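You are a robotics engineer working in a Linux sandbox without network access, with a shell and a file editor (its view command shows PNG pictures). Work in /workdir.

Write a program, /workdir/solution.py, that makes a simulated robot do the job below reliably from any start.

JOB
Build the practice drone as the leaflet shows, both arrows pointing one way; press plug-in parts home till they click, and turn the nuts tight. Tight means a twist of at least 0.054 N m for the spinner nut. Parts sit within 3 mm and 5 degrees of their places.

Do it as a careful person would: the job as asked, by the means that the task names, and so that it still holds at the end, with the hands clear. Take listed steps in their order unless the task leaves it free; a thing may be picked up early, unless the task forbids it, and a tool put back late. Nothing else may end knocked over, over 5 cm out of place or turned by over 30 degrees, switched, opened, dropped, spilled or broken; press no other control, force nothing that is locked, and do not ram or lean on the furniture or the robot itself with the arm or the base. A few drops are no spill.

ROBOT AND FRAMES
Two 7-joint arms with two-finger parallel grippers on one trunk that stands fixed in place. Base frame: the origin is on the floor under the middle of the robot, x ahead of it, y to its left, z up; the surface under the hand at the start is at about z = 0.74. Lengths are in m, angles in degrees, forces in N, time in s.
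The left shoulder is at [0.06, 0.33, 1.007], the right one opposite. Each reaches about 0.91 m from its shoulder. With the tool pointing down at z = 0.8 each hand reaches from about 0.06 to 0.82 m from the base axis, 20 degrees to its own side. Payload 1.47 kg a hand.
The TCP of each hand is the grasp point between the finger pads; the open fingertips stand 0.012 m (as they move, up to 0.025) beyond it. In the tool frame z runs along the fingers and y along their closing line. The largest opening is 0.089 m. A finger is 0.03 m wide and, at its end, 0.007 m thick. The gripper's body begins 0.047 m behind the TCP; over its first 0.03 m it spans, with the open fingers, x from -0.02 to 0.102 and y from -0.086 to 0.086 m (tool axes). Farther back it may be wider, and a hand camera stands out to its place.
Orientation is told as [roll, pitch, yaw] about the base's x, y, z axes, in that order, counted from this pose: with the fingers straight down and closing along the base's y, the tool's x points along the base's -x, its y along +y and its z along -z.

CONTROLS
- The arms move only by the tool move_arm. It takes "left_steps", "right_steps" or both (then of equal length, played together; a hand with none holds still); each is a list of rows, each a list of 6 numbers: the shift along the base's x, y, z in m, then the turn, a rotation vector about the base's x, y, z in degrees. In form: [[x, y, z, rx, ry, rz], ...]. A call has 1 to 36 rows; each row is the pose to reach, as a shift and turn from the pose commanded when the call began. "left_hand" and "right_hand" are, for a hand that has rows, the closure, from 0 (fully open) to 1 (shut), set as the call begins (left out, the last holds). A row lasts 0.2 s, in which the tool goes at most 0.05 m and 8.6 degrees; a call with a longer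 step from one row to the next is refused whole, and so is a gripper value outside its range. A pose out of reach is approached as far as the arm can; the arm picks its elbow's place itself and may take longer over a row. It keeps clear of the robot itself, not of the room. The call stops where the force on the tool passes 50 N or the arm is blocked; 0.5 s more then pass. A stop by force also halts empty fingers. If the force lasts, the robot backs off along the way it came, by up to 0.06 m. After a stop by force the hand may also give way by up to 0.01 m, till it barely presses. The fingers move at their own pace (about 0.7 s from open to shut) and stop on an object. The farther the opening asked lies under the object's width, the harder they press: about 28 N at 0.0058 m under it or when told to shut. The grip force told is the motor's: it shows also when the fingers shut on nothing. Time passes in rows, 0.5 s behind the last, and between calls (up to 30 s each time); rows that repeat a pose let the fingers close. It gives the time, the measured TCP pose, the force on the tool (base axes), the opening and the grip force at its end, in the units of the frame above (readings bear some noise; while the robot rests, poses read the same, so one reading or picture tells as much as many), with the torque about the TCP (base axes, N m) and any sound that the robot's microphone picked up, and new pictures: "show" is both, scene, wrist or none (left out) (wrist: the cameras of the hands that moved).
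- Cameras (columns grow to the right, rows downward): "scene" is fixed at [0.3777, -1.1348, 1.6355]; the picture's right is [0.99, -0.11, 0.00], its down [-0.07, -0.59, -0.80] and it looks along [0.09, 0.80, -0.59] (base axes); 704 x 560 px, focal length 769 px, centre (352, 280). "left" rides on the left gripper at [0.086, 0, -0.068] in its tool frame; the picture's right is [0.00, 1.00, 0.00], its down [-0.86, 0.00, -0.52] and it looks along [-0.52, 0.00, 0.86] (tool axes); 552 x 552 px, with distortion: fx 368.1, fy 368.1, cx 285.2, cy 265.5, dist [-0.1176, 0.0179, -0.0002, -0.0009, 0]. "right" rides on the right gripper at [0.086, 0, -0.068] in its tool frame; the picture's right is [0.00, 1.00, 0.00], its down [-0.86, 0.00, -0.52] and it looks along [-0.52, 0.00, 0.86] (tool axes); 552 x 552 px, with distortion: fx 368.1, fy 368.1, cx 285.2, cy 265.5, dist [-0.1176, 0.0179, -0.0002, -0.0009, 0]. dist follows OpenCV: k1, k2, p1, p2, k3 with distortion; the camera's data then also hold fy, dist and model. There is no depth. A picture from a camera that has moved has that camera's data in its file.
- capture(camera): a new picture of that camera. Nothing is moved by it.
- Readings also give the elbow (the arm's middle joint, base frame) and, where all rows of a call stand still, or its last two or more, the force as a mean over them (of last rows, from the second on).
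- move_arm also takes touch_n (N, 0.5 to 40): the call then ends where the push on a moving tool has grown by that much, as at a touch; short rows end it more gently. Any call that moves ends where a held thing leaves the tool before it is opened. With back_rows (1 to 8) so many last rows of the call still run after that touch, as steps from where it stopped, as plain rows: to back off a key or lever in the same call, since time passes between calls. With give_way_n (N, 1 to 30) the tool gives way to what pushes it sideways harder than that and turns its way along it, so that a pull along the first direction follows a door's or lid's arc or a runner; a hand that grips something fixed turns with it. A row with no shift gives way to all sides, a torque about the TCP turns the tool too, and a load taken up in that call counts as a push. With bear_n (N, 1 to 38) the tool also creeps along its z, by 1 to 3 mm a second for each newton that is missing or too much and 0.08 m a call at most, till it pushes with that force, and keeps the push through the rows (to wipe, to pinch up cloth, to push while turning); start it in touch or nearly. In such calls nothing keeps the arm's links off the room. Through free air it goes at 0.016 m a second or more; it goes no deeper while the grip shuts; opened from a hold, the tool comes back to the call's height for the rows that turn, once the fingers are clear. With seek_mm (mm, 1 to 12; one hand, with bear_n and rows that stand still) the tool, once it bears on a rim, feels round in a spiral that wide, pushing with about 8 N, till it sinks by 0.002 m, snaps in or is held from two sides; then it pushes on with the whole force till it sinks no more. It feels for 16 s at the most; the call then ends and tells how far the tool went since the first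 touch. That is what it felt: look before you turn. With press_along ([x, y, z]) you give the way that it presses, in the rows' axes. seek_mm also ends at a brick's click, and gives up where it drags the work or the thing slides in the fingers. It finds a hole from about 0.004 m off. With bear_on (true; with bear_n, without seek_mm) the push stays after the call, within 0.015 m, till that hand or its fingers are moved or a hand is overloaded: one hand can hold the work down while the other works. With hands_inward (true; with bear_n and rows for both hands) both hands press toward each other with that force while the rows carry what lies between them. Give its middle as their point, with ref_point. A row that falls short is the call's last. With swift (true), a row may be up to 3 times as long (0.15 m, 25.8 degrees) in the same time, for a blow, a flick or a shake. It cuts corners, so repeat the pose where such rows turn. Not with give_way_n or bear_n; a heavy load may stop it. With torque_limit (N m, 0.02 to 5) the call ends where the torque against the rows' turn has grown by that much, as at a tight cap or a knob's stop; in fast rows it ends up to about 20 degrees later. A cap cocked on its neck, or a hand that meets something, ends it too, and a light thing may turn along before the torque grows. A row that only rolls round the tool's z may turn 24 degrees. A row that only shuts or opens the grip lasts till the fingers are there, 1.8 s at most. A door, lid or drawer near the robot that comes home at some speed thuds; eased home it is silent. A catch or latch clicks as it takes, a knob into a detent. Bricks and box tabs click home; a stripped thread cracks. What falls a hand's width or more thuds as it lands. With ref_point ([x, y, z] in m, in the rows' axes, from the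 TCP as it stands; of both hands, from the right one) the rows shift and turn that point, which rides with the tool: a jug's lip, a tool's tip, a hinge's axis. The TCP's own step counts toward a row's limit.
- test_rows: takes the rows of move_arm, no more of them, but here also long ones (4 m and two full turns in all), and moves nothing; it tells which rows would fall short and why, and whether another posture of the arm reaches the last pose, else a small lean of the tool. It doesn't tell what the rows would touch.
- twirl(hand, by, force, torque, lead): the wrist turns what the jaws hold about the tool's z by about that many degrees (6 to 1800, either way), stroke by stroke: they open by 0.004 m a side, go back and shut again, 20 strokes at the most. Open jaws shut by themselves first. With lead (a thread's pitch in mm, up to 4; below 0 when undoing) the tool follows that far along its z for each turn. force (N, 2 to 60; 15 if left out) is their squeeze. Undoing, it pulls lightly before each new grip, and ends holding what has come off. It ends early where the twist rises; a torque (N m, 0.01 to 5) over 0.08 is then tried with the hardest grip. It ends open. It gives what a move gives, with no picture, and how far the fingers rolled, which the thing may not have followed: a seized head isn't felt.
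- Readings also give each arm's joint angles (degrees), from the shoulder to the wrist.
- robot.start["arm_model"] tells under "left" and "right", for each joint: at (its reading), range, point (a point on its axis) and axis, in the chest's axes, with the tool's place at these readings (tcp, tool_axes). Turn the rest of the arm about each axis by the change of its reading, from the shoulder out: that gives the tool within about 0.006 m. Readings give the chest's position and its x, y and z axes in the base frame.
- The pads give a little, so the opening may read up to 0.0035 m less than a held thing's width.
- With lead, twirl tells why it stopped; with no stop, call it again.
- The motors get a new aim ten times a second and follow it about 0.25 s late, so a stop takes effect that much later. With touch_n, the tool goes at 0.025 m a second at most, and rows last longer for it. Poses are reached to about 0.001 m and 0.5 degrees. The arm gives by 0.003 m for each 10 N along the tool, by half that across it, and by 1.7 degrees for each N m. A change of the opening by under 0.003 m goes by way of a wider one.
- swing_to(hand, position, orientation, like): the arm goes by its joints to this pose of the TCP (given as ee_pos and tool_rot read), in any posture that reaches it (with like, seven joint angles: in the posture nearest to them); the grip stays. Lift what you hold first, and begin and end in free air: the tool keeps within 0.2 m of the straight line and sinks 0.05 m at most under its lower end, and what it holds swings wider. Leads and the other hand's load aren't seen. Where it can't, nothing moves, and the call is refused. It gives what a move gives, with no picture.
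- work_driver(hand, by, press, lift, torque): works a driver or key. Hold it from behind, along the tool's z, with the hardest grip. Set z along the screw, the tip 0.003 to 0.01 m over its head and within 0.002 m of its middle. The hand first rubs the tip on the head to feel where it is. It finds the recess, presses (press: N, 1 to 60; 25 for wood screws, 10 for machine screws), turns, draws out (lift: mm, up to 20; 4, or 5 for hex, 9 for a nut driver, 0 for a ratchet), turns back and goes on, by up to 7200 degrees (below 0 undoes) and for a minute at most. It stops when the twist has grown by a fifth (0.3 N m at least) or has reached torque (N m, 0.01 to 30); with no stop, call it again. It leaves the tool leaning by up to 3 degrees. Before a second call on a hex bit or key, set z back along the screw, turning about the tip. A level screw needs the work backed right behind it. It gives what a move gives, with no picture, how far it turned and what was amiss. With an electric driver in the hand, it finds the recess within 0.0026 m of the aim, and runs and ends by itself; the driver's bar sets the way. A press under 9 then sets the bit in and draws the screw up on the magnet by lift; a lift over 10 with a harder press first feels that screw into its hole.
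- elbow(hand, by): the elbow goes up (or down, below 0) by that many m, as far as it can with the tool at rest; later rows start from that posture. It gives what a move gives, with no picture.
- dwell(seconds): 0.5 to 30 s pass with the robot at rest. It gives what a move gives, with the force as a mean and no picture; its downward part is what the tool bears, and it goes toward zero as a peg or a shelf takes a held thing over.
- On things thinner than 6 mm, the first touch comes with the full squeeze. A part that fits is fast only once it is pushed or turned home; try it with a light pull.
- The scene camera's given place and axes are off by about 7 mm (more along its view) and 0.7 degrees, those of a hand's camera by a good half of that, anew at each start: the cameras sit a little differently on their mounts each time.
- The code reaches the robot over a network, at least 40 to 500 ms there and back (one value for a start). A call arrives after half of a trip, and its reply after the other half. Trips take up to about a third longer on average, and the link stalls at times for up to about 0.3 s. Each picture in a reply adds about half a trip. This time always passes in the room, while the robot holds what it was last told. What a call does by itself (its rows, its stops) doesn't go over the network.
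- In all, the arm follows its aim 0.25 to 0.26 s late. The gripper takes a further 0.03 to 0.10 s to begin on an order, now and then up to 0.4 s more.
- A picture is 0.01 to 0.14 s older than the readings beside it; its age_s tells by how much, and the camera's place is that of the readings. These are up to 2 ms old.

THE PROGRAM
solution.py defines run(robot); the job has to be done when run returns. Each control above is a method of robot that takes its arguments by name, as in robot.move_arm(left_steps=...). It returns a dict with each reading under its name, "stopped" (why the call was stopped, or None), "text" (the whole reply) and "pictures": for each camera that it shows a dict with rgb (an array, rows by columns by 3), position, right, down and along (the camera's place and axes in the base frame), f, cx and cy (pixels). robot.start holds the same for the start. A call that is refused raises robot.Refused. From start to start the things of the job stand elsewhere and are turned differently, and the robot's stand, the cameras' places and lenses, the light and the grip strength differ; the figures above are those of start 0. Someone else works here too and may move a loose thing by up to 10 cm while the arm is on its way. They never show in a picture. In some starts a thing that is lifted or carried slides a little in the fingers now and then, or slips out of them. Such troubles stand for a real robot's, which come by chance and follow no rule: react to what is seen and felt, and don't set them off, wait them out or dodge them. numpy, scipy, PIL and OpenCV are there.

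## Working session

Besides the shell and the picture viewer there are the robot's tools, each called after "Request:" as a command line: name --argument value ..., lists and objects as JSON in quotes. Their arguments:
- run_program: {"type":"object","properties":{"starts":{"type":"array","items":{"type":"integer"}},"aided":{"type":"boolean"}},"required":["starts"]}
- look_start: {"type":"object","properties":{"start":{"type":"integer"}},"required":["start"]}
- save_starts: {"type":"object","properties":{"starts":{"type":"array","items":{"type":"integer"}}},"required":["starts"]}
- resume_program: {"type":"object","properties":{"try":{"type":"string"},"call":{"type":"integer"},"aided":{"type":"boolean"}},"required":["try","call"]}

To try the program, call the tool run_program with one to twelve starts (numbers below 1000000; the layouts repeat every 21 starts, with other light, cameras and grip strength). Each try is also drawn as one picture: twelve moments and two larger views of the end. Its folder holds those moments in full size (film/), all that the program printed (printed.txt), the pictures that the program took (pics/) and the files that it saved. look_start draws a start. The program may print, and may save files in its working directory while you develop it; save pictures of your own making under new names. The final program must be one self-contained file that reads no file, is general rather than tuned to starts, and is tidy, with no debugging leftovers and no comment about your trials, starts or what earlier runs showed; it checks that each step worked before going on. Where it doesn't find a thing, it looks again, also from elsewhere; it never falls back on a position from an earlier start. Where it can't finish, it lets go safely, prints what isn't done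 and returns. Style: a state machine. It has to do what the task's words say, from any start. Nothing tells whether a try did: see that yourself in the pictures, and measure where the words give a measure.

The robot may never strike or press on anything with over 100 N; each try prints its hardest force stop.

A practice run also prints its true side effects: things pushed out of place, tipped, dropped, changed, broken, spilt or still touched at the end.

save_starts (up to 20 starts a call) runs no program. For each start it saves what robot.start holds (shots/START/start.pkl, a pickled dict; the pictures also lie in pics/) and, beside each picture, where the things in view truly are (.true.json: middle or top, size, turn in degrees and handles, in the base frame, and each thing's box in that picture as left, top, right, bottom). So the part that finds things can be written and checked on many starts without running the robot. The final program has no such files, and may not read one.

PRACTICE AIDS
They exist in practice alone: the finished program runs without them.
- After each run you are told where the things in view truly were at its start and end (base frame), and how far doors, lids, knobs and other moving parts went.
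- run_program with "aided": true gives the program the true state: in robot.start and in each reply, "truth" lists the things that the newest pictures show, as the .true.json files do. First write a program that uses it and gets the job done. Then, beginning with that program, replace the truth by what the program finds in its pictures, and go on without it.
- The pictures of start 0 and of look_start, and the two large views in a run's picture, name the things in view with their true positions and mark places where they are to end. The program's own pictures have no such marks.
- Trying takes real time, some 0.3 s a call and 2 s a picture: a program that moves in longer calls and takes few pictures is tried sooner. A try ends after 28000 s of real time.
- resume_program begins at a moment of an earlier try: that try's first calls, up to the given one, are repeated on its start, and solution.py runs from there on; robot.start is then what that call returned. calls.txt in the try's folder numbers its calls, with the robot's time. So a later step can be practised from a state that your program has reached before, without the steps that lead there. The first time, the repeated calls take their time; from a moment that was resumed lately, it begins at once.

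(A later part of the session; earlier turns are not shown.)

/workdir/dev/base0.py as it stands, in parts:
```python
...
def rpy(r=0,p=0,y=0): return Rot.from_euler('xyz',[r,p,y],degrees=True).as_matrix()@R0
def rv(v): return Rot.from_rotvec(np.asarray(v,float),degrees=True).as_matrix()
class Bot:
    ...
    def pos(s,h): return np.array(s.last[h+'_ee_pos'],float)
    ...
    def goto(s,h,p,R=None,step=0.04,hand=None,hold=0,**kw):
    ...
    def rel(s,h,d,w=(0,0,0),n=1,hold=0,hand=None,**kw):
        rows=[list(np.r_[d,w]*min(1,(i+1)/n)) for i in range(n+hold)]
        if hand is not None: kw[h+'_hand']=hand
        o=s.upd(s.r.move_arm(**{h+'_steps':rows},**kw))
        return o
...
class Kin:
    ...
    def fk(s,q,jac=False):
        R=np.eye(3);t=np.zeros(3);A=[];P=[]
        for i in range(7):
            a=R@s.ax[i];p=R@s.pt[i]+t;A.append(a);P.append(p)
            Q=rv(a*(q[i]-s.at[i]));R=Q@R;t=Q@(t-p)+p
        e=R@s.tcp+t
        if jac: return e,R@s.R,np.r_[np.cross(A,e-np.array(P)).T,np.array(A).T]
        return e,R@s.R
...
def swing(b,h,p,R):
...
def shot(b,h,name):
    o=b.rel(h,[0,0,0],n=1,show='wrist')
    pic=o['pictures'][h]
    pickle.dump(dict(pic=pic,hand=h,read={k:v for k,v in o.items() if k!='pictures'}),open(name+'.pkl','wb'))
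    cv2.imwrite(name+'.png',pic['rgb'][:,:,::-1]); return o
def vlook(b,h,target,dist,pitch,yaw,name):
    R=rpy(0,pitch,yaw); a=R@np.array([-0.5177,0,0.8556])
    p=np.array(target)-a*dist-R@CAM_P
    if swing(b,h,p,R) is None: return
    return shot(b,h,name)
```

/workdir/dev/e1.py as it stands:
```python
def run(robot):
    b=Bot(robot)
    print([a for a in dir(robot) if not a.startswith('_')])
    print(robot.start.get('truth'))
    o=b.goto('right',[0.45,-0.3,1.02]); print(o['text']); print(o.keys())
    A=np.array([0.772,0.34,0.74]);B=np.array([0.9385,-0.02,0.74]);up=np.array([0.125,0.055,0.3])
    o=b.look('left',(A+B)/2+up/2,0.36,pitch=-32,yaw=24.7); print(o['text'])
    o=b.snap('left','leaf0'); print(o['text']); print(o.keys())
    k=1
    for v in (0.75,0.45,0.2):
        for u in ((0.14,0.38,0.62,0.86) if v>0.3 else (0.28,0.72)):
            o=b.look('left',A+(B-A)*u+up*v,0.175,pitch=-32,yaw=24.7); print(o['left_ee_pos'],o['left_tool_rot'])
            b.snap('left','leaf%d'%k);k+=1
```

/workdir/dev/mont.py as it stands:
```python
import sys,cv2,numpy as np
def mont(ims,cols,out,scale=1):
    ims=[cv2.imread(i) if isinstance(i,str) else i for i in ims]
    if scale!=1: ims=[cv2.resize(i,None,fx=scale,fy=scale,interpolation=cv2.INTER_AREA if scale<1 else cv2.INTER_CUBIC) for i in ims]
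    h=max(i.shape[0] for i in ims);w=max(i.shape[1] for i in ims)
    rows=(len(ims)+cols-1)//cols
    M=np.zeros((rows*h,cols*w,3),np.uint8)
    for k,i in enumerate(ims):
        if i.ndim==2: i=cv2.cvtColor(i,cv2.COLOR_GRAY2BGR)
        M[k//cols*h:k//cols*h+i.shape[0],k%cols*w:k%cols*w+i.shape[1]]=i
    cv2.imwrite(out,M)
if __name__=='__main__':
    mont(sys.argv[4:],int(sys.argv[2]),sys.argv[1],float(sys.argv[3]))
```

```bash
cd /workdir; python3 - <<'E'
import pickle,glob,numpy as np,sys
exec(open('dev/base0.py').read())
sys.path.insert(0,'dev')
from mont import *
np.set_printoptions(suppress=True,linewidth=200)
st=pickle.load(open('shots/0/start.pkl','rb'))
for f in sorted(glob.glob('runs/005_start0/*.pkl')):
    d=pickle.load(open(f,'rb'));p=d['pic'];r=d['read'];h=d['hand']
    R=rpy(*r[h+'_tool_rot']);C=np.c_[p['right'],p['down'],p['along']]
    k=Kin(st['arm_model'][h],np.array(st['chest position']));e,Q=k.fk(r[h+'_joint angles'])
    print(f[-11:-4],(R.T@(p['position']-r[h+'_ee_pos'])*1e3).round(2),Rot.from_matrix(R.T@C).as_euler('xyz',degrees=True).round(2),'fk',((e-r[h+'_ee_pos'])*1e3).round(1),p['position'],r[h+'_ee_pos'],r[h+'_contact_force'],r[h+'_torque'])
mont([cv2.imread(f'runs/005_start0/grip{k}.png')[::-1,::-1] for k in (0,1,3,4,5,6)],3,'tmp/a.png',1.1)
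E
```

```text
0/grip0 [ 85.89  -0.26 -68.15] [-31.16   0.02  90.06] fk [0.4 0.2 0.7] [0.4499 0.2497 1.002 ] [0.4501, 0.1445, 1.0329] [-0.4, 0.0, 0.3] [0.03, -0.02, -0.02]
0/grip1 [ 85.89  -0.26 -68.15] [-31.16   0.03  90.06] fk [0.4 0.2 0.6] [0.4499 0.2497 1.0021] [0.4501, 0.1445, 1.033] [0.5, 0.6, -1.1] [-0.02, -0.02, 0.0]
0/grip2 [ 85.89  -0.26 -68.15] [-31.16   0.03  90.06] fk [0.4 0.2 0.6] [0.4499 0.2497 1.0021] [0.4501, 0.1445, 1.033] [-0.5, 0.1, 0.5] [0.0, 0.0, 0.0]
0/grip3 [ 85.89  -0.26 -68.15] [-31.16   0.03  90.06] fk [0.4 0.2 0.6] [0.4499 0.2497 1.0021] [0.4501, 0.1445, 1.033] [0.3, -0.5, 0.3] [0.01, 0.02, 0.02]
0/grip4 [ 85.89  -0.26 -68.15] [-31.16   0.03  90.06] fk [0.4 0.2 0.6] [0.4499 0.2497 1.0021] [0.4501, 0.1445, 1.033] [-1.4, 0.0, 0.0] [0.02, -0.01, 0.0]
0/grip5 [ 85.89  -0.26 -68.15] [-31.16   0.03  90.06] fk [0.4 0.2 0.6] [0.4499 0.2497 1.0021] [0.4501, 0.1445, 1.033] [-0.1, -0.5, -0.8] [0.0, 0.01, 0.02]
0/grip6 [ 85.89  -0.26 -68.15] [-31.16   0.03  90.06] fk [0.4 0.2 0.6] [0.4499 0.2497 1.0021] [0.4501, 0.1445, 1.033] [-0.6, 0.6, -0.3] [0.02, 0.0, 0.03]
/left00 [ 86.92  -0.12 -68.35] [-31.14  -0.03  90.06] fk [0.2 0.7 0.1] [0.3949 0.0319 1.0316] [0.4817, 0.0319, 0.9631] [0.2, 0.3, -1.0] [0.02, 0.01, 0.03]
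/left01 [ 87.02  -0.02 -68.25] [-31.15  -0.02  90.08] fk [ 0.2  0.6 -0.5] [0.4624 0.0321 0.9207] [0.5493, 0.032, 0.8523] [0.2, -0.2, -0.8] [-0.01, -0.01, -0.04]
/left02 [ 87.12  -0.02 -68.35] [-31.14  -0.02  90.04] fk [0.1 0.4 0.3] [0.362  0.1321 0.9211] [0.449, 0.132, 0.8526] [0.1, -0.8, 0.6] [-0.01, -0.02, -0.01]
/left03 [ 87.02  -0.12 -68.25] [-31.13  -0.01  90.07] fk [ 0.6 -0.2  0.2] [ 0.3615 -0.0684  0.9205] [0.4484, -0.0684, 0.8521] [0.0, 0.0, -0.6] [-0.02, -0.01, 0.02]
/left04 [ 86.86   0.27 -68.25] [-31.13  -0.02  90.  ] fk [ 0.3  0.3 -0. ] [ 0.507  -0.0119  0.9458] [0.5688, 0.0493, 0.8777] [-0.3, -0.6, 1.0] [0.0, 0.03, -0.02]
/left05 [ 86.68   0.47 -68.55] [-31.1   -0.02  90.  ] fk [0.  0.8 0.3] [ 0.5505 -0.057   0.9203] [0.5513, 0.0298, 0.8519] [0.3, -0.1, -0.9] [-0.01, 0.0, 0.0]
/left06 [ 86.58   0.27 -68.25] [-31.1   -0.01  90.01] fk [-0.1 -0.1 -0.2] [ 0.5505 -0.1242  1.032 ] [0.5511, -0.0375, 0.9639] [-0.1, 0.9, 0.3] [0.01, -0.03, 0.01]
/left07 [ 86.55   0.57 -67.93] [-31.13   0.01  90.06] fk [-0.1 -0.4  0.3] [0.5507 0.0305 1.0558] [0.5512, 0.0697, 0.953] [0.7, 0.4, 0.2] [0.0, -0.01, 0.02]
/left08 [ 86.84   0.44 -68.06] [-31.14  -0.    89.99] fk [ 0.1 -0.2 -0.3] [ 0.5507 -0.163   0.9322] [0.5512, -0.0583, 0.8974] [-1.0, 0.2, -0.2] [0.01, -0.03, 0.03]
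/left09 [ 86.75   0.38 -68.46] [-31.07  -0.02  90.06] fk [ 0.4  0.3 -0.1] [0.5283 0.004  0.9719] [0.4873, 0.0454, 0.878] [0.3, 0.3, -0.1] [-0.03, -0.02, 0.03]
/left10 [ 86.5    0.07 -68.2 ] [-31.14   0.01  89.99] fk [ 0.1 -0.4  0.2] [0.5549 0.0314 0.9464] [0.4684, 0.0315, 0.8782] [-0.6, 0.1, 0.8] [0.01, -0.03, -0.02]
/left11 [ 86.34   0.1  -68.13] [-31.14  -0.02  89.99] fk [ 0.1  0.2 -0.3] [0.5525 0.0316 1.0553] [0.5134, 0.0317, 0.9525] [0.1, 0.7, 0.0] [0.01, -0.01, 0.03]
/left12 [ 86.6    0.05 -68.09] [-31.09   0.    90.01] fk [ 0.6 -0.4  0.1] [0.5513 0.0314 0.9359] [0.5125, 0.0315, 0.8328] [-0.3, 0.3, 0.4] [0.04, -0.02, 0.0]
/left13 [ 86.6   -0.34 -67.9 ] [-31.22   0.07  89.99] fk [0.3 0.1 0.4] [0.5515 0.1203 0.9205] [0.5513, 0.0337, 0.8526] [-0.9, -0.4, -0.3] [0.0, 0.02, 0.02]
/left14 [ 86.7   -0.64 -68.3 ] [-31.2    0.07  89.99] fk [-0.   0.6 -0.2] [0.5512 0.1779 1.0144] [0.5513, 0.0912, 0.9461] [0.3, 0.5, -0.4] [0.0, -0.01, 0.02]
/left15 [ 86.7   -0.2  -68.18] [-31.18   0.04  90.  ] fk [0.9 0.1 0.8] [0.5508 0.0331 0.9756] [0.551, -0.0061, 0.8725] [0.6, 0.3, -0.3] [-0.05, -0.01, 0.02]
right00 [ 85.98  -0.32 -67.65] [-31.16   0.    90.03] fk [ 0.1 -0.1  0.2] [0.3957 0.0319 1.0316] [0.4818, 0.0318, 0.9641] [-0.5, -0.1, 0.3] [-0.04, 0.02, -0.03]
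right01 [ 86.08  -0.13 -67.65] [-31.16  -0.01  90.05] fk [-0.2  0.  -0.1] [0.4627 0.0313 0.9191] [0.5489, 0.0314, 0.8516] [0.9, 0.6, 0.4] [0.01, 0.0, 0.01]
right02 [ 86.08  -0.23 -67.95] [-31.17  -0.02  90.05] fk [-0.3 -0.1 -0.5] [0.363  0.1318 0.9203] [0.4492, 0.132, 0.8525] [0.1, 0.4, 0.0] [-0.01, 0.0, 0.01]
right03 [ 86.08  -0.23 -67.85] [-31.19  -0.01  90.03] fk [0.4 0.1 0.3] [ 0.3628 -0.0683  0.9201] [0.449, -0.0681, 0.8524] [-0.5, 0.3, -1.1] [-0.01, -0.02, -0.01]
right04 [ 85.82   0.39 -67.75] [-31.18  -0.02  90.04] fk [ 0.5 -0.2  0.7] [0.508  0.1355 0.9463] [0.5683, 0.0746, 0.8784] [0.2, -0.5, 0.1] [0.0, -0.02, 0.03]
right05 [ 86.22   0.5  -67.95] [-31.22   0.08  90.06] fk [ 0.4 -0.3  0.6] [0.5514 0.1202 0.9208] [0.5512, 0.0341, 0.8527] [-0.1, 1.0, 0.6] [-0.01, 0.01, 0.01]
right06 [ 86.52   0.7  -67.75] [-31.21   0.09  90.04] fk [ 0.4 -0.3  0.6] [0.551  0.1877 1.0319] [0.5506, 0.1013, 0.964] [-0.6, 0.1, 0.2] [0.0, 0.01, -0.02]
right07 [ 86.22   0.21 -67.74] [-31.18   0.02  89.95] fk [ 0.7 -0.6  0.3] [0.5519 0.0337 1.055 ] [0.5514, -0.0055, 0.9526] [0.0, -0.3, 0.1] [-0.01, -0.02, 0.0]
right09 [ 86.71   0.62 -67.73] [-31.09   0.12  90.04] fk [ 0.2 -0.4  0.4] [0.5299 0.0599 0.9709] [0.4881, 0.019, 0.8777] [0.4, 0.1, 0.0] [-0.02, -0.01, -0.02]
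right10 [ 87.     0.17 -67.6 ] [-31.14   0.04  89.99] fk [0.4 0.3 0.9] [0.5553 0.0322 0.9454] [0.4683, 0.0324, 0.8778] [-0.2, -0.4, -0.4] [0.03, -0.01, 0.02]
right11 [ 87.15   0.12 -67.57] [-31.12   0.08  89.97] fk [0.2 0.5 1.1] [0.553  0.0317 1.0551] [0.5131, 0.0317, 0.9523] [-0.3, -1.5, -0.7] [0.0, -0.02, 0.02]
right12 [ 86.99   0.29 -67.38] [-31.1    0.01  89.99] fk [ 0.  -0.1  0.3] [0.5522 0.032  0.9352] [0.5127, 0.0321, 0.8325] [-0.2, -0.1, 0.1] [0.03, 0.0, 0.04]
right13 [ 86.76  -0.52 -67.75] [-31.13  -0.07  90.07] fk [-0.  -0.1  0. ] [ 0.5509 -0.0564  0.9204] [0.5505, 0.03, 0.8522] [1.3, -0.4, 0.6] [-0.03, 0.0, 0.0]
right14 [ 86.76  -0.42 -67.5 ] [-31.07  -0.03  90.  ] fk [-0.4 -0.1 -0.1] [ 0.5517 -0.1139  1.0142] [0.5514, -0.0269, 0.947] [0.1, 0.2, 0.5] [0.03, -0.01, 0.01]
```

View /workdir/tmp/a.png

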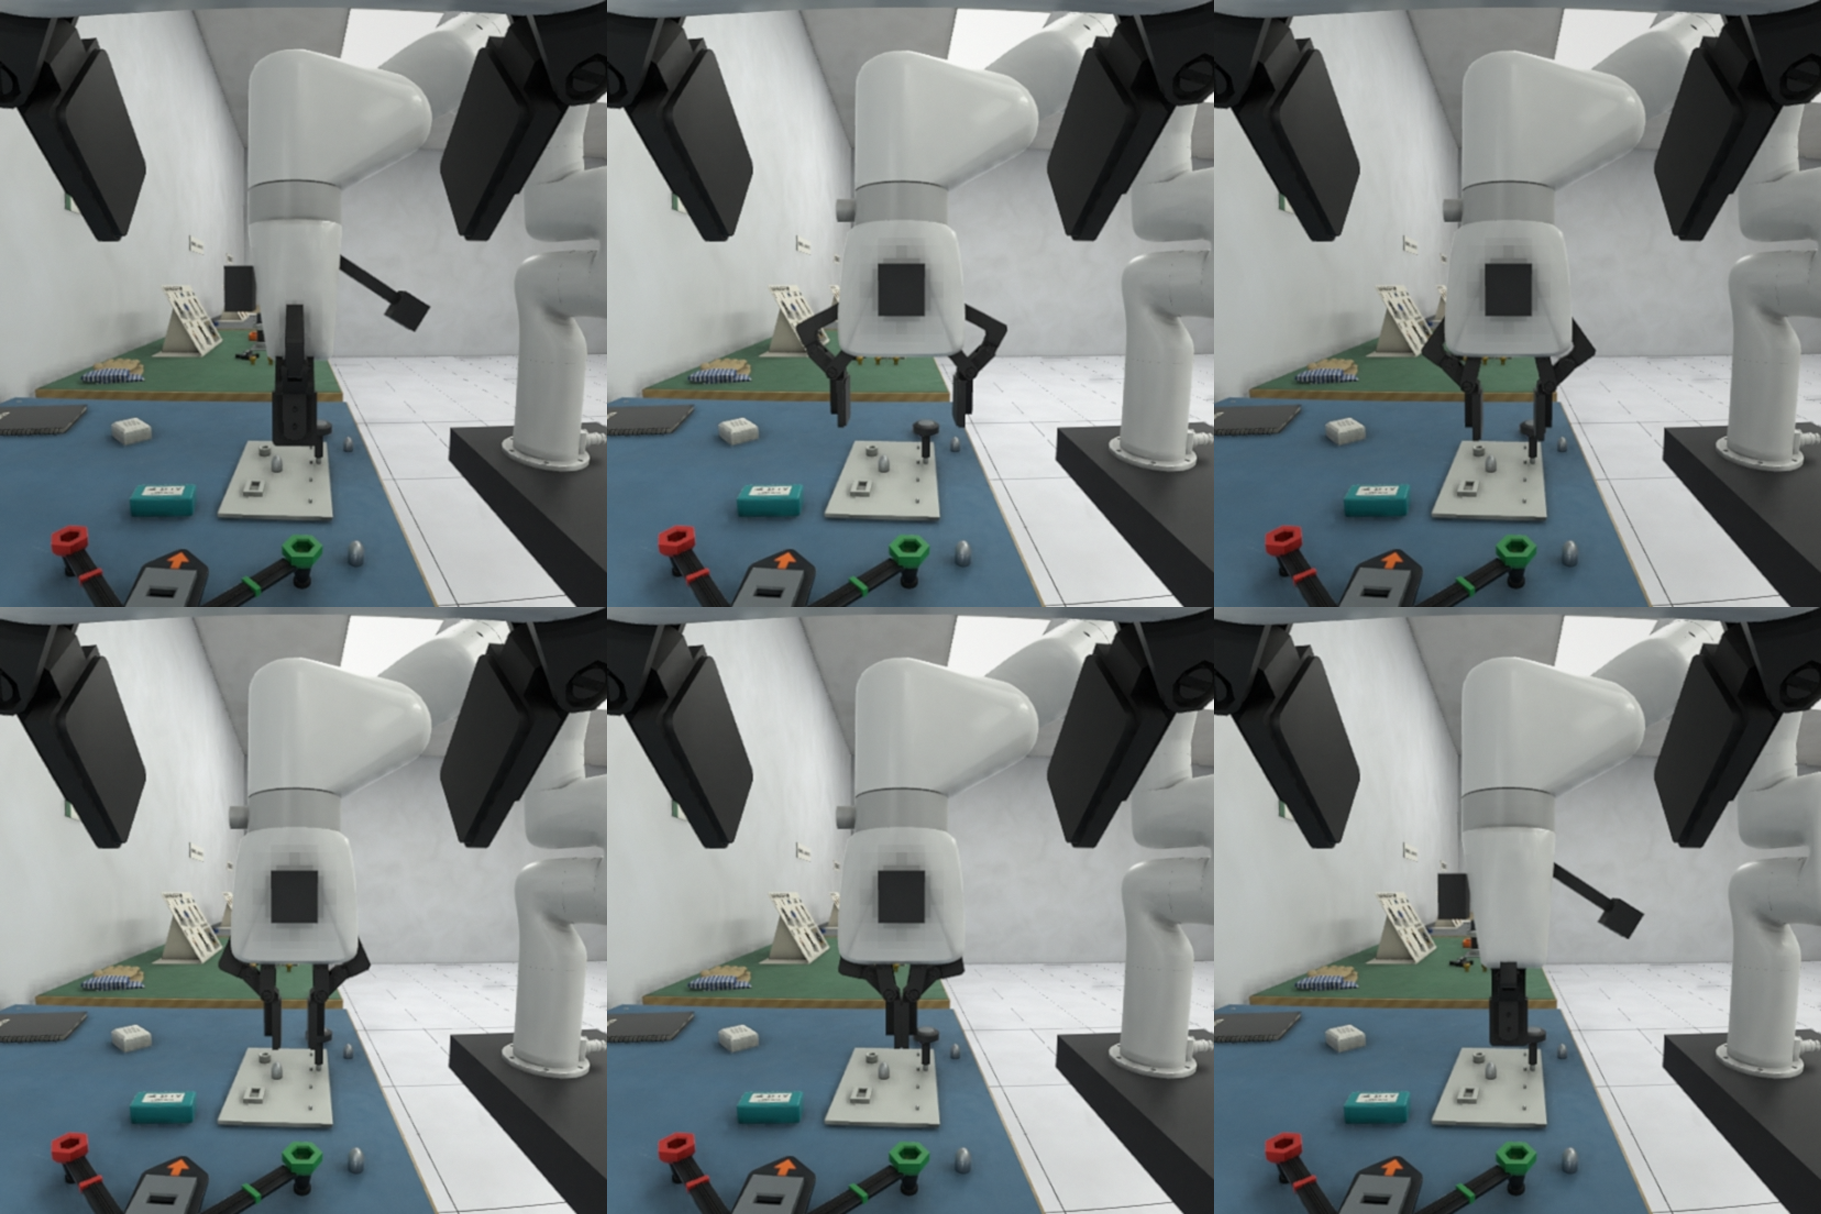

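```bash
cd /workdir; cat > dev/c1.py <<'E'
import pickle,glob,json,numpy as np,cv2
np.set_printoptions(suppress=True,linewidth=220)
def table(rgb):
    f=rgb[::3,::3].reshape(-1,3).astype(float)+1
    a=np.log(f[:,2]/f[:,0]);b=np.log(f[:,1]/f[:,0])
    m=(a>0.25)&(a<0.95)&(b/np.maximum(a,.01)>0.45)&(b/np.maximum(a,.01)<0.85)&(f[:,2]>50)
    return np.median(f[m],0),m.mean()
def proj(p,X):
    d=np.array(X)-p['position'];c=np.array([d@p['right'],d@p['down'],d@p['along']]);x=c[:2]/c[2];r=x@x
    return x*(1+p['dist'][0]*r+p['dist'][1]*r*r)*p['f']+[p['cx'],p['cy']]
if __name__=='__main__':
  for f in sorted(glob.glob('runs/005_start0/[lr]*.pkl'))[::3]:
    print(f[-11:],table(pickle.load(open(f,'rb'))['pic']['rgb']))
  for k in range(21):
    s=pickle.load(open(f'shots/{k}/start.pkl','rb'))
    for h in ('left','right'):
        p=s['pictures'][h];t,_=table(p['rgb']);out=[]
        g=p['rgb'].astype(np.float32);nz=(g-cv2.GaussianBlur(g,(0,0),2))
        for x in json.load(open(f'shots/{k}/pics/000_{h}.true.json'))['things']:
            n=x['name'];c=np.array(x['centre']);y=np.radians(x['yaw']);ex=np.array([np.cos(y),np.sin(y),0]);ey=np.array([-ex[1],ex[0],0])
            if 'motor' in n: X=c+[0,0,-.003]
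            elif 'contr' in n: X=c+ex*.013-ey*.012+[0,0,.008]
            elif 'batt' in n: X=c+ey*.029+[0,0,.012]
            elif 'orange' in n: X=c+ex*.04
            else: continue
            u,v=proj(p,X).round().astype(int)
            if 5<u<547 and 5<v<330 and n[:3] not in [o[:3] for o in out if o[0]=='o']: out.append(n.replace('flight ','')[:3]+str(np.median(p['rgb'][v-1:v+2,u-1:u+2].reshape(-1,3),0).astype(int)))
        print(k,h[0],t.astype(int),np.median(abs(nz)).round(1),' '.join(out))
E
python3 dev/c1.py
```

```text
/left00.pkl (array([ 71.,  98., 115.]), np.float64(0.643460538752363))
/left03.pkl (array([ 73., 101., 118.]), np.float64(0.7024161153119093))
/left06.pkl (array([ 68.,  94., 110.]), np.float64(0.650578922495274))
/left09.pkl (array([ 66.,  90., 106.]), np.float64(0.6099657372400756))
/left12.pkl (array([ 68.,  93., 108.]), np.float64(0.6075141776937618))
/left15.pkl (array([ 72.,  98., 114.]), np.float64(0.6846349243856332))
right02.pkl (array([ 84., 114., 135.]), np.float64(0.7574432892249527))
right05.pkl (array([ 74., 100., 117.]), np.float64(0.548351843100189))
right09.pkl (array([ 92., 124., 146.]), np.float64(0.5997755198487713))
right12.pkl (array([ 77., 104., 122.]), np.float64(0.5958766540642723))
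0 l [ 67  93 109] 0.8 red[125  78  77] gre[ 48 108  61] blu[ 34  65 124]
0 r [ 89 121 143] 1.0 bat[ 51 148 150]
1 l [ 77 103 125] 0.9 gre[ 53 122  71] blu[117 117 121] yel[150 121  26]
1 r [ 72  99 122] 0.8 con[100  64 152] bat[ 40 120 127]
2 l [ 72  95 115] 0.9 gre[ 43 118  63] blu[ 59  92 161] con[ 92  60 129]
2 r [ 82 109 134] 0.8 con[106  68 153]
3 l [ 59  83 103] 0.8 red[108  39  39] gre[62 96 74] blu[ 56  75 113]
3 r [ 78 111 139] 0.9 
4 l [ 75 102 126] 0.7 gre[ 53 114  72] yel[163 134  22]
4 r [ 70  95 116] 0.9 con[121 123 122]
5 l [ 77 101 123] 1.0 red[152  60  59] blu[147 153 161] yel[180 144  31] con[108  72 151]
5 r [ 84 109 125] 0.9 con[107  68 138]
6 l [ 86 112 132] 1.0 ora[226 103  36] red[185  55  49] gre[ 48 126  67]
6 r [ 83 109 130] 0.9 con[116  75 158]
7 l [ 80 109 132] 0.9 red[166  47  44] gre[ 41 116  63] blu[ 45  82 158]
7 r [ 86 116 137] 0.8 con[117  74 167]
8 l [ 89 118 133] 0.8 red[181  56  48] blu[ 44  85 153] yel[209 170  30]
8 r [ 89 116 129] 0.9 red[166  48  39] yel[202 162  36]
9 l [ 70  97 120] 0.9 red[149  42  39] gre[ 63 122  82] blu[ 48  79 149] yel[190 161  36]
9 r [ 76 104 124] 0.9 red[147  53  51] yel[176 150  48]
10 l [ 72  96 108] 1.0 ora[189  85  24] red[162  61  55]
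10 r [ 83 111 131] 0.8 con[111  68 157]
11 l [ 82 108 124] 0.9 red[186  73  66] blu[ 40  66 114] yel[193 158  35]
11 r [ 77 104 125] 0.8 blu[ 77 108 170] con[119  89 148]
12 l [ 79 111 134] 0.9 gre[ 44 128  70] blu[ 70 108 181] bat[ 58 143 148]
12 r [ 81 109 131] 0.9 con[112  74 159]
13 l [ 75 104 126] 0.9 red[151  45  42] gre[ 41 109  62] blu[ 43  71 132]
13 r [ 85 124 150] 0.9 
14 l [ 68  94 111] 1.0 red[148  47  44] gre[ 47 111  63] blu[ 37  71 137] yel[180 153  45] con[ 92  60 136]
14 r [ 66  87 101] 0.8 con[ 70  64 100]
15 l [ 70  92 108] 0.9 red[128  35  31] gre[36 98 51] blu[ 38  71 134]
15 r [65 85 99] 0.8 con[ 90  53 124]
16 l [ 78 104 124] 0.9 ora[218 101  36] red[138  41  39] gre[129 136 133] blu[ 42  76 143] yel[182 149  32] con[114  74 161]
16 r [ 84 114 131] 0.8 con[63 70 97]
17 l [ 73 102 127] 1.0 gre[ 70 126  87] blu[ 49  81 149] yel[167 141  36]
17 r [ 80 113 146] 0.8 yel[167 145  51] con[102  68 165]
18 l [ 81 109 137] 1.0 red[146  58  60] blu[ 41  77 150] yel[184 151  33]
18 r [ 88 116 142] 0.9 blu[ 63  98 178] con[114  75 161]
19 l [ 79 107 131] 0.9 ora[210 102  44] blu[ 45  87 166]
19 r [ 93 127 155] 1.1 con[133  88 192] bat[ 54 161 168]
20 l [ 77 104 125] 0.9 gre[ 47 108  64] blu[ 39  78 153] yel[185 152  29] bat[ 48 134 139]
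20 r [ 65  88 106] 0.8 
```

```bash
cd /workdir; cat > dev/v0.py <<'E'
import pickle,glob,numpy as np,cv2,sys
from scipy.spatial.transform import Rotation as Rot
from scipy.optimize import least_squares
sys.path.insert(0,'/workdir/dev')
from mont import mont
from c1 import table
np.set_printoptions(suppress=True,linewidth=220)
R0=np.diag([-1.,1,-1])
def rpy(r=0,p=0,y=0): return Rot.from_euler('xyz',[r,p,y],degrees=True).as_matrix()@R0
def T(R=np.eye(3),p=(0,0,0)):
    M=np.eye(4);M[:3,:3]=R;M[:3,3]=p;return M
def T6(x): return T(Rot.from_rotvec(x[3:6],degrees=True).as_matrix(),np.array(x[:3])*1e-3)
def ap(M,X): return np.asarray(X)@M[:3,:3].T+M[:3,3]
MOUNT=T(Rot.from_euler('xyz',[-31.15,0,90],degrees=True).as_matrix(),[0.0865,0,-0.068])
class V:
    def __init__(s,f):
        d=pickle.load(open(f,'rb'));p=s.p=d['pic'];r=s.r=d['read'];s.name=f
        s.h=d.get('hand') or ('left' if np.linalg.norm(p['position']-r['left_ee_pos'])<0.13 else 'right')
        s.ee=T(rpy(*r[s.h+'_tool_rot']),r[s.h+'_ee_pos'])
        s.tool=T(Rot.from_matrix(np.c_[p['right'],p['down'],p['along']]).as_matrix(),p['position'])@np.linalg.inv(MOUNT)
        s.img=(p['rgb']*(np.array([78,106,126])/table(p['rgb'])[0])).astype(np.float32)
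        s.x=np.zeros(10)
    def cam(s,x=None):
        x=s.x if x is None else x
        return s.tool@MOUNT@T6(x)
    def proj(s,X,x=None):
        x=s.x if x is None else x
        c=ap(np.linalg.inv(s.cam(x)),X);p=s.p
        a,b=c[...,0]/c[...,2],c[...,1]/c[...,2];r=a*a+b*b;k1,k2,p1,p2,_=p['dist'];k1=k1+x[9]/100
        k=1+k1*r+k2*r*r;f=p['f']*(1+x[6]/100)
        return np.stack([(a*k+2*p1*a*b+p2*(r+2*a*a))*f+p['cx']+x[7],(b*k+p1*(r+2*b*b)+2*p2*a*b)*f+p['cy']+x[8]],-1)
    def ortho(s,M,w,h,res):
        u,v=np.meshgrid(np.arange(-w,w,res),np.arange(h,-h,-res))
        uv=s.proj(ap(M,np.stack([u,v,0*u],-1)*1e-3)).astype(np.float32)
        return np.clip(cv2.remap(s.img,uv[...,0],uv[...,1],cv2.INTER_CUBIC),0,255).astype(np.uint8)[:,:,::-1].copy()
def grid(im,w,h,res,step=10):
    o=im.copy()
    for x in range(-int(w//step)*step,int(w)+1,step):
        c=int(round((x+w)/res));cv2.line(o,(c,0),(c,im.shape[0]),(255,255,255) if x else (0,0,255),1)
    for y in range(-int(h//step)*step,int(h)+1,step):
        c=int(round((h-y)/res));cv2.line(o,(0,c),(im.shape[1],c),(255,255,255) if y else (0,0,255),1)
    o=cv2.addWeighted(o,.3,im,.7,0)
    for x in range(-int(w//step)*step,int(w)+1,step): cv2.putText(o,str(x),(int((x+w)/res),12),0,.35,(0,255,255))
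    for y in range(-int(h//step)*step,int(h)+1,step): cv2.putText(o,str(y),(0,int((h-y)/res)),0,.35,(0,255,255))
    return o
E
cat > dev/c2.py <<'E'
from v0 import *
vs=[V(f) for f in sorted(glob.glob('runs/005_start0/[lr]*[0-9].pkl'))]
HS={'red':(2,10,.5),'green':(135,25,.4),'blue':(222,12,.55),'yellow':(47,10,.6),'orange':(20,8,.6)}
def pts(g): return {'red':[-g[0],g[0],g[1]],'green':[g[0],g[0],g[1]],'blue':[g[0],-g[0],g[1]],'yellow':[-g[0],-g[0],g[1]],'orange':[0,g[2],g[3]]}
F0=T(Rot.from_euler('z',179,degrees=True).as_matrix(),[.551,.032,.74])
g0=[106,36,95,20]
obs=[]
for v in vs:
    hsv=cv2.cvtColor(cv2.GaussianBlur(v.img,(0,0),.8)/255,cv2.COLOR_RGB2HSV)
    for n,X in pts(g0).items():
        h,dh,s=HS[n];m=((abs((hsv[...,0]-h+180)%360-180)<dh)&(hsv[...,1]>s)&(hsv[...,2]>.15)).astype(np.uint8)
        uv=v.proj(ap(F0,np.array(X)*1e-3))
        for c in cv2.findContours(m,cv2.RETR_EXTERNAL,cv2.CHAIN_APPROX_NONE)[0]:
            M=cv2.moments(c)
            if M['m00']<100: continue
            q=np.array([M['m10'],M['m01']])/M['m00']
            if np.linalg.norm(q-uv)<25 and 40<q[0]<510 and 40<q[1]<500 and (q[1]<300 or 170<q[0]<390): obs.append((v,n,q))
def res(x):
    F=F0@T6([x[0],x[1],0,0,0,x[2]]);P=pts(x[3:7]);c={'left':np.r_[x[7:13],0,0,0,0],'right':np.r_[x[13:19],0,0,0,0]}
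    return np.concatenate([v.proj(ap(F,np.array(P[n])*1e-3),c[v.h])-q for v,n,q in obs])
r=least_squares(res,np.r_[0,0,0,g0,np.zeros(12)],loss='soft_l1');x=r.x
print(len(obs),x.round(2),np.median(abs(r.fun)))
F=F0@T6([x[0],x[1],0,0,0,x[2]]);cal={'left':np.r_[x[7:13],0,0,0,0],'right':np.r_[x[13:19],0,0,0,0]}
pickle.dump((F,cal),open('tmp/cal0.pkl','wb'))
ims=[]
for f,z in (('fr1',27),('fr2',27),('fr0',20)):
    v=V(f'runs/004_start0/{f}.pkl');v.x=cal[v.h]
    ims.append(grid(v.ortho(F@T(p=[0,0,z*1e-3]),45,125,.18),45,125,.18))
mont(ims,3,'tmp/a.png')
E
PYTHONPATH=dev python3 dev/c2.py
```

```text
Traceback (most recent call last):
  File "/workdir/dev/c2.py", line 1, in <module>
    from v0 import *
  File "/workdir/dev/v0.py", line 1, in <module>
    import pickle,glob,numpy as np,cv2,sys
ModuleNotFoundError: No module named 'cv2'
```

View /workdir/tmp/a.png

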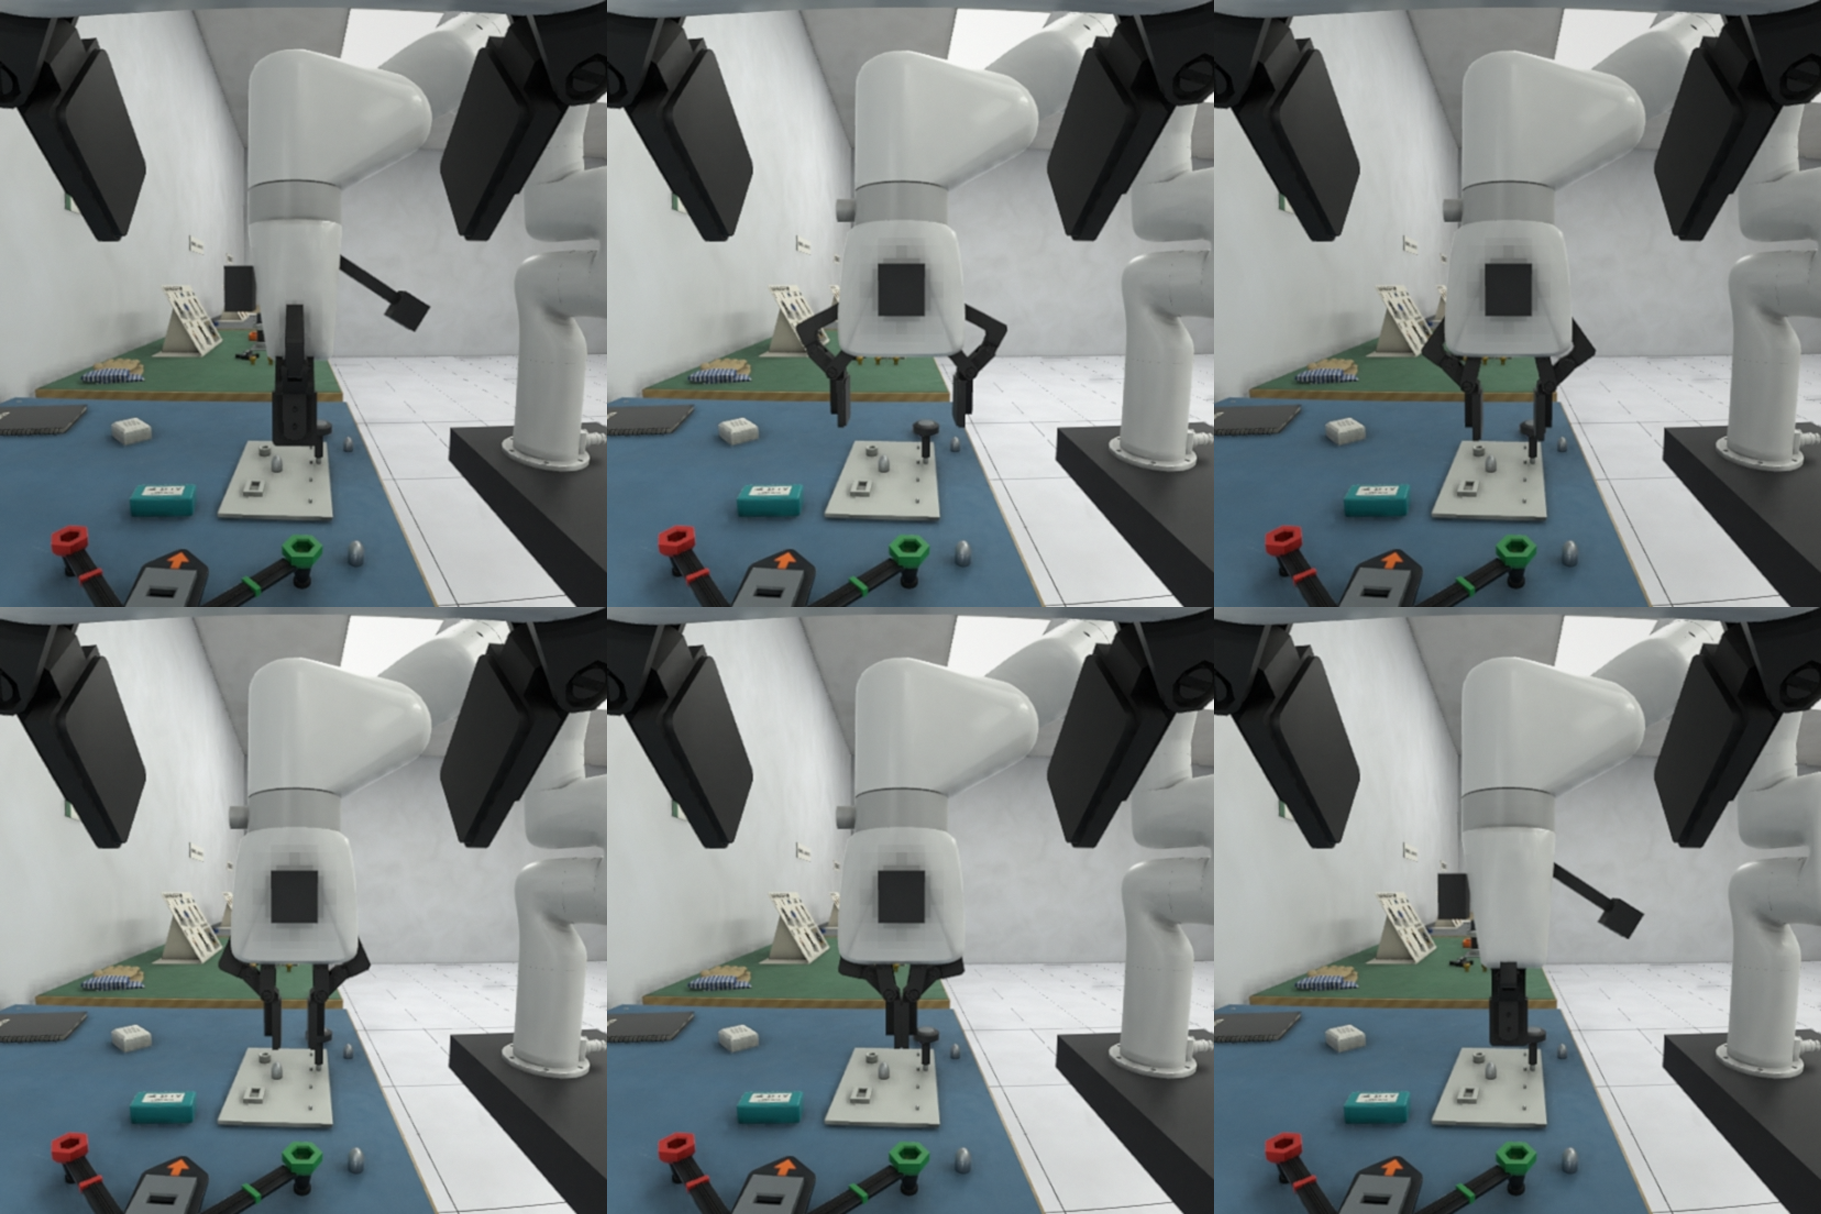

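```bash
cd /workdir; rm tmp/*.png; python3 dev/c2.py
```

```text
74 [  0.14   0.69   0.48 106.02  32.97  91.76  30.14  -0.71   0.88   0.15  -0.02   0.29  -0.04   0.16   2.91   7.28  -0.07  -0.45   0.12] 0.3901945362400454
```

View /workdir/tmp/a.png

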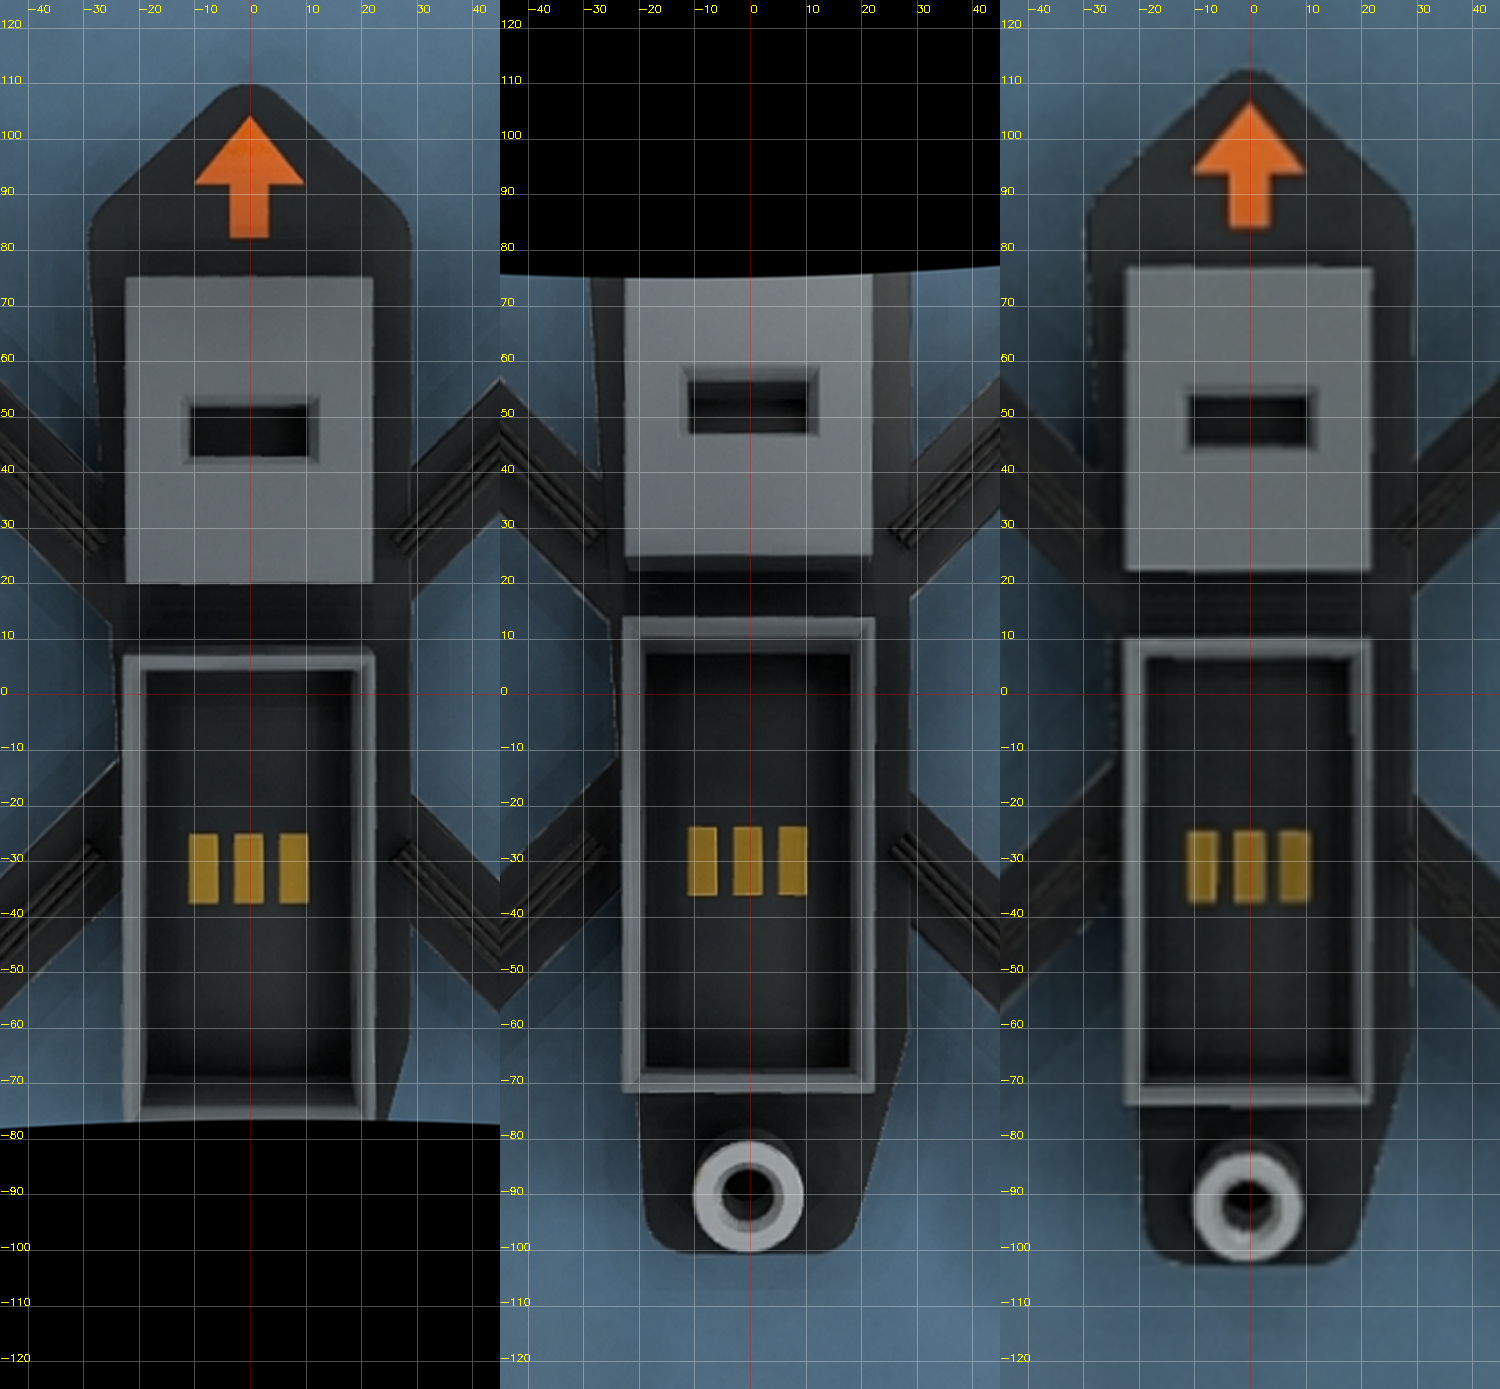

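```bash
cd /workdir; cat >> dev/base0.py <<'E'
def tip(w): return 0.012+np.sqrt(.055**2-(.035465-(.0888-w)/2)**2)-.042039
def clo(w): return float(np.clip(1-w/0.0888,0,1))
def extra(o):
    return ' | '.join(l for l in o['text'].split('\n') if not l.startswith(('time_s','left_','right_','chest','left joints','right joints')))
def log(b,h,o,tag=''):
    print(tag,'t',o['time_s'],(b.pos(h)*1e3).round(1),o[h+'_tool_rot'],'F',o[h+'_contact_force'],'T',o[h+'_torque'],'w',o[h+'_grip_width'],o[h+'_gripper_force'],extra(o))
def true(o,name,near=None):
    c=[t for t in o['truth'] if t['name']==name]
    if near is not None: c.sort(key=lambda t:np.linalg.norm(np.array(t['centre'][:2])-near[:2]))
    return c[0] if c else None
FY=179.48;FP=np.array([.55085,.03131,.74])
def fp(x,y,z): return FP+rv([0,0,FY])@np.array([x,y,z])*1e-3
def pick(b,h,name,xy,dyaw,w,th,tag,views=True,yaw=None):
    swing(b,h,[xy[0],xy[1],0.90],rpy(0,0,-90))
    o=shot(b,h,tag+'_a');t=true(o,name,np.array(xy));c=np.array(t['centre']);print(t)
    if views:
        for k,(pi,ya,d) in enumerate([(31,180,.16),(0,90,.16),(-20,180,.17)]):
            o=vlook(b,h,c+[0,0,.01],d,pi,ya,f'{tag}_v{k}') or o
    t=true(o,name,c);c=np.array(t['centre']);print(t)
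    y=t['yaw']+dyaw if yaw is None else yaw
    z=t['foot_top_z'][0]+th+tip(w)
    swing(b,h,[c[0],c[1],z+.08],rpy(0,0,y))
    b.goto(h,[c[0],c[1],z+.04],rpy(0,0,y),hand=clo(w+.02),hold=3)
    o=shot(b,h,tag+'_b');t=true(o,name,c);c=np.array(t['centre']);print(t)
    y=t['yaw']+dyaw if yaw is None else yaw
    b.goto(h,[c[0],c[1],z+.04],rpy(0,0,y),hold=1)
    log(b,h,b.goto(h,[c[0],c[1],z],rpy(0,0,y),step=.01,hold=1),'down %.4f'%z)
    log(b,h,b.goto(h,[c[0],c[1],z],rpy(0,0,y),hold=1),'fix')
    log(b,h,b.rel(h,[0,0,0],hand=1,hold=1),'shut')
    shot(b,h,tag+'_c')
    log(b,h,b.rel(h,[0,0,.12],n=6),'lift')
    o=shot(b,h,tag+'_d');print(true(o,name,c))
def put(b,h,name,goal,yaw,w,th,tag,above=.014,fmax=25,release=True):
    g=goal+[0,0,th+tip(w)];R=rpy(0,0,yaw)
    swing(b,h,g+[0,0,.08],R)
    o=shot(b,h,tag+'_e');print(true(o,name,g))
    log(b,h,b.goto(h,g+[0,0,above],R,step=.02,hold=1),'over %s'%(g*1e3).round(1))
    log(b,h,b.goto(h,g+[0,0,above],R,hold=1),'fix')
    shot(b,h,tag+'_f')
    for i in range(30):
        o=b.rel(h,[0,0,-.001],hold=3);log(b,h,o,'  step')
        if abs(o[h+'_contact_force'][2])>fmax or o['stopped']: break
    print([k for k in o if not k.startswith(('left','right'))])
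    log(b,h,b.rel(h,[0,0,abs(o[h+'_contact_force'][2])*.00028],hold=3),'ease')
    shot(b,h,tag+'_g')
    if release: letgo(b,h,name,w,tag)
def letgo(b,h,name,w,tag):
    log(b,h,b.rel(h,[0,0,0],hand=clo(w+.012),hold=1),'open')
    b.rel(h,[0,0,.08],n=4)
    o=shot(b,h,tag+'_h');print(true(o,name,b.pos(h)),true(o,'practice drone frame'))
E
cat > dev/e4.py <<'E'
def run(robot):
    b=Bot(robot); t=time.time()
    swing(b,'left',[0.4,0.5,1.0],rpy(0,0,-90))
    h='right'
    pick(b,h,'flight controller',[.409,-.439],-90,.036,.009,'fc');put(b,h,'flight controller',fp(0,47,31),FY-90,.036,.009,'fc')
    pick(b,h,'white canopy',[.736,-.419],-90,.048,.007,'can');put(b,h,'white canopy',fp(0,47,30),FY-90,.048,.007,'can',above=.02)
    pick(b,h,'flight battery',[.604,-.191],90,.035,.011,'bat');put(b,h,'flight battery',fp(0,-30,30),FY+90,.035,.011,'bat')
    swing(b,'right',[0.4,-0.5,1.0],rpy(0,0,-90))
    h='left'
    pick(b,h,'blue motor',[.602,.26],-120,.028,.012,'blue');put(b,h,'blue motor',fp(106,-106,31),FY,.028,.012,'blue')
    pick(b,h,'green motor',[.46,.542],-120,.028,.012,'green');put(b,h,'green motor',fp(106,106,31),FY,.028,.012,'green')
    print(time.time()-t)
E
cat dev/base0.py dev/e4.py > solution.py
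```

```text
(no output)
```

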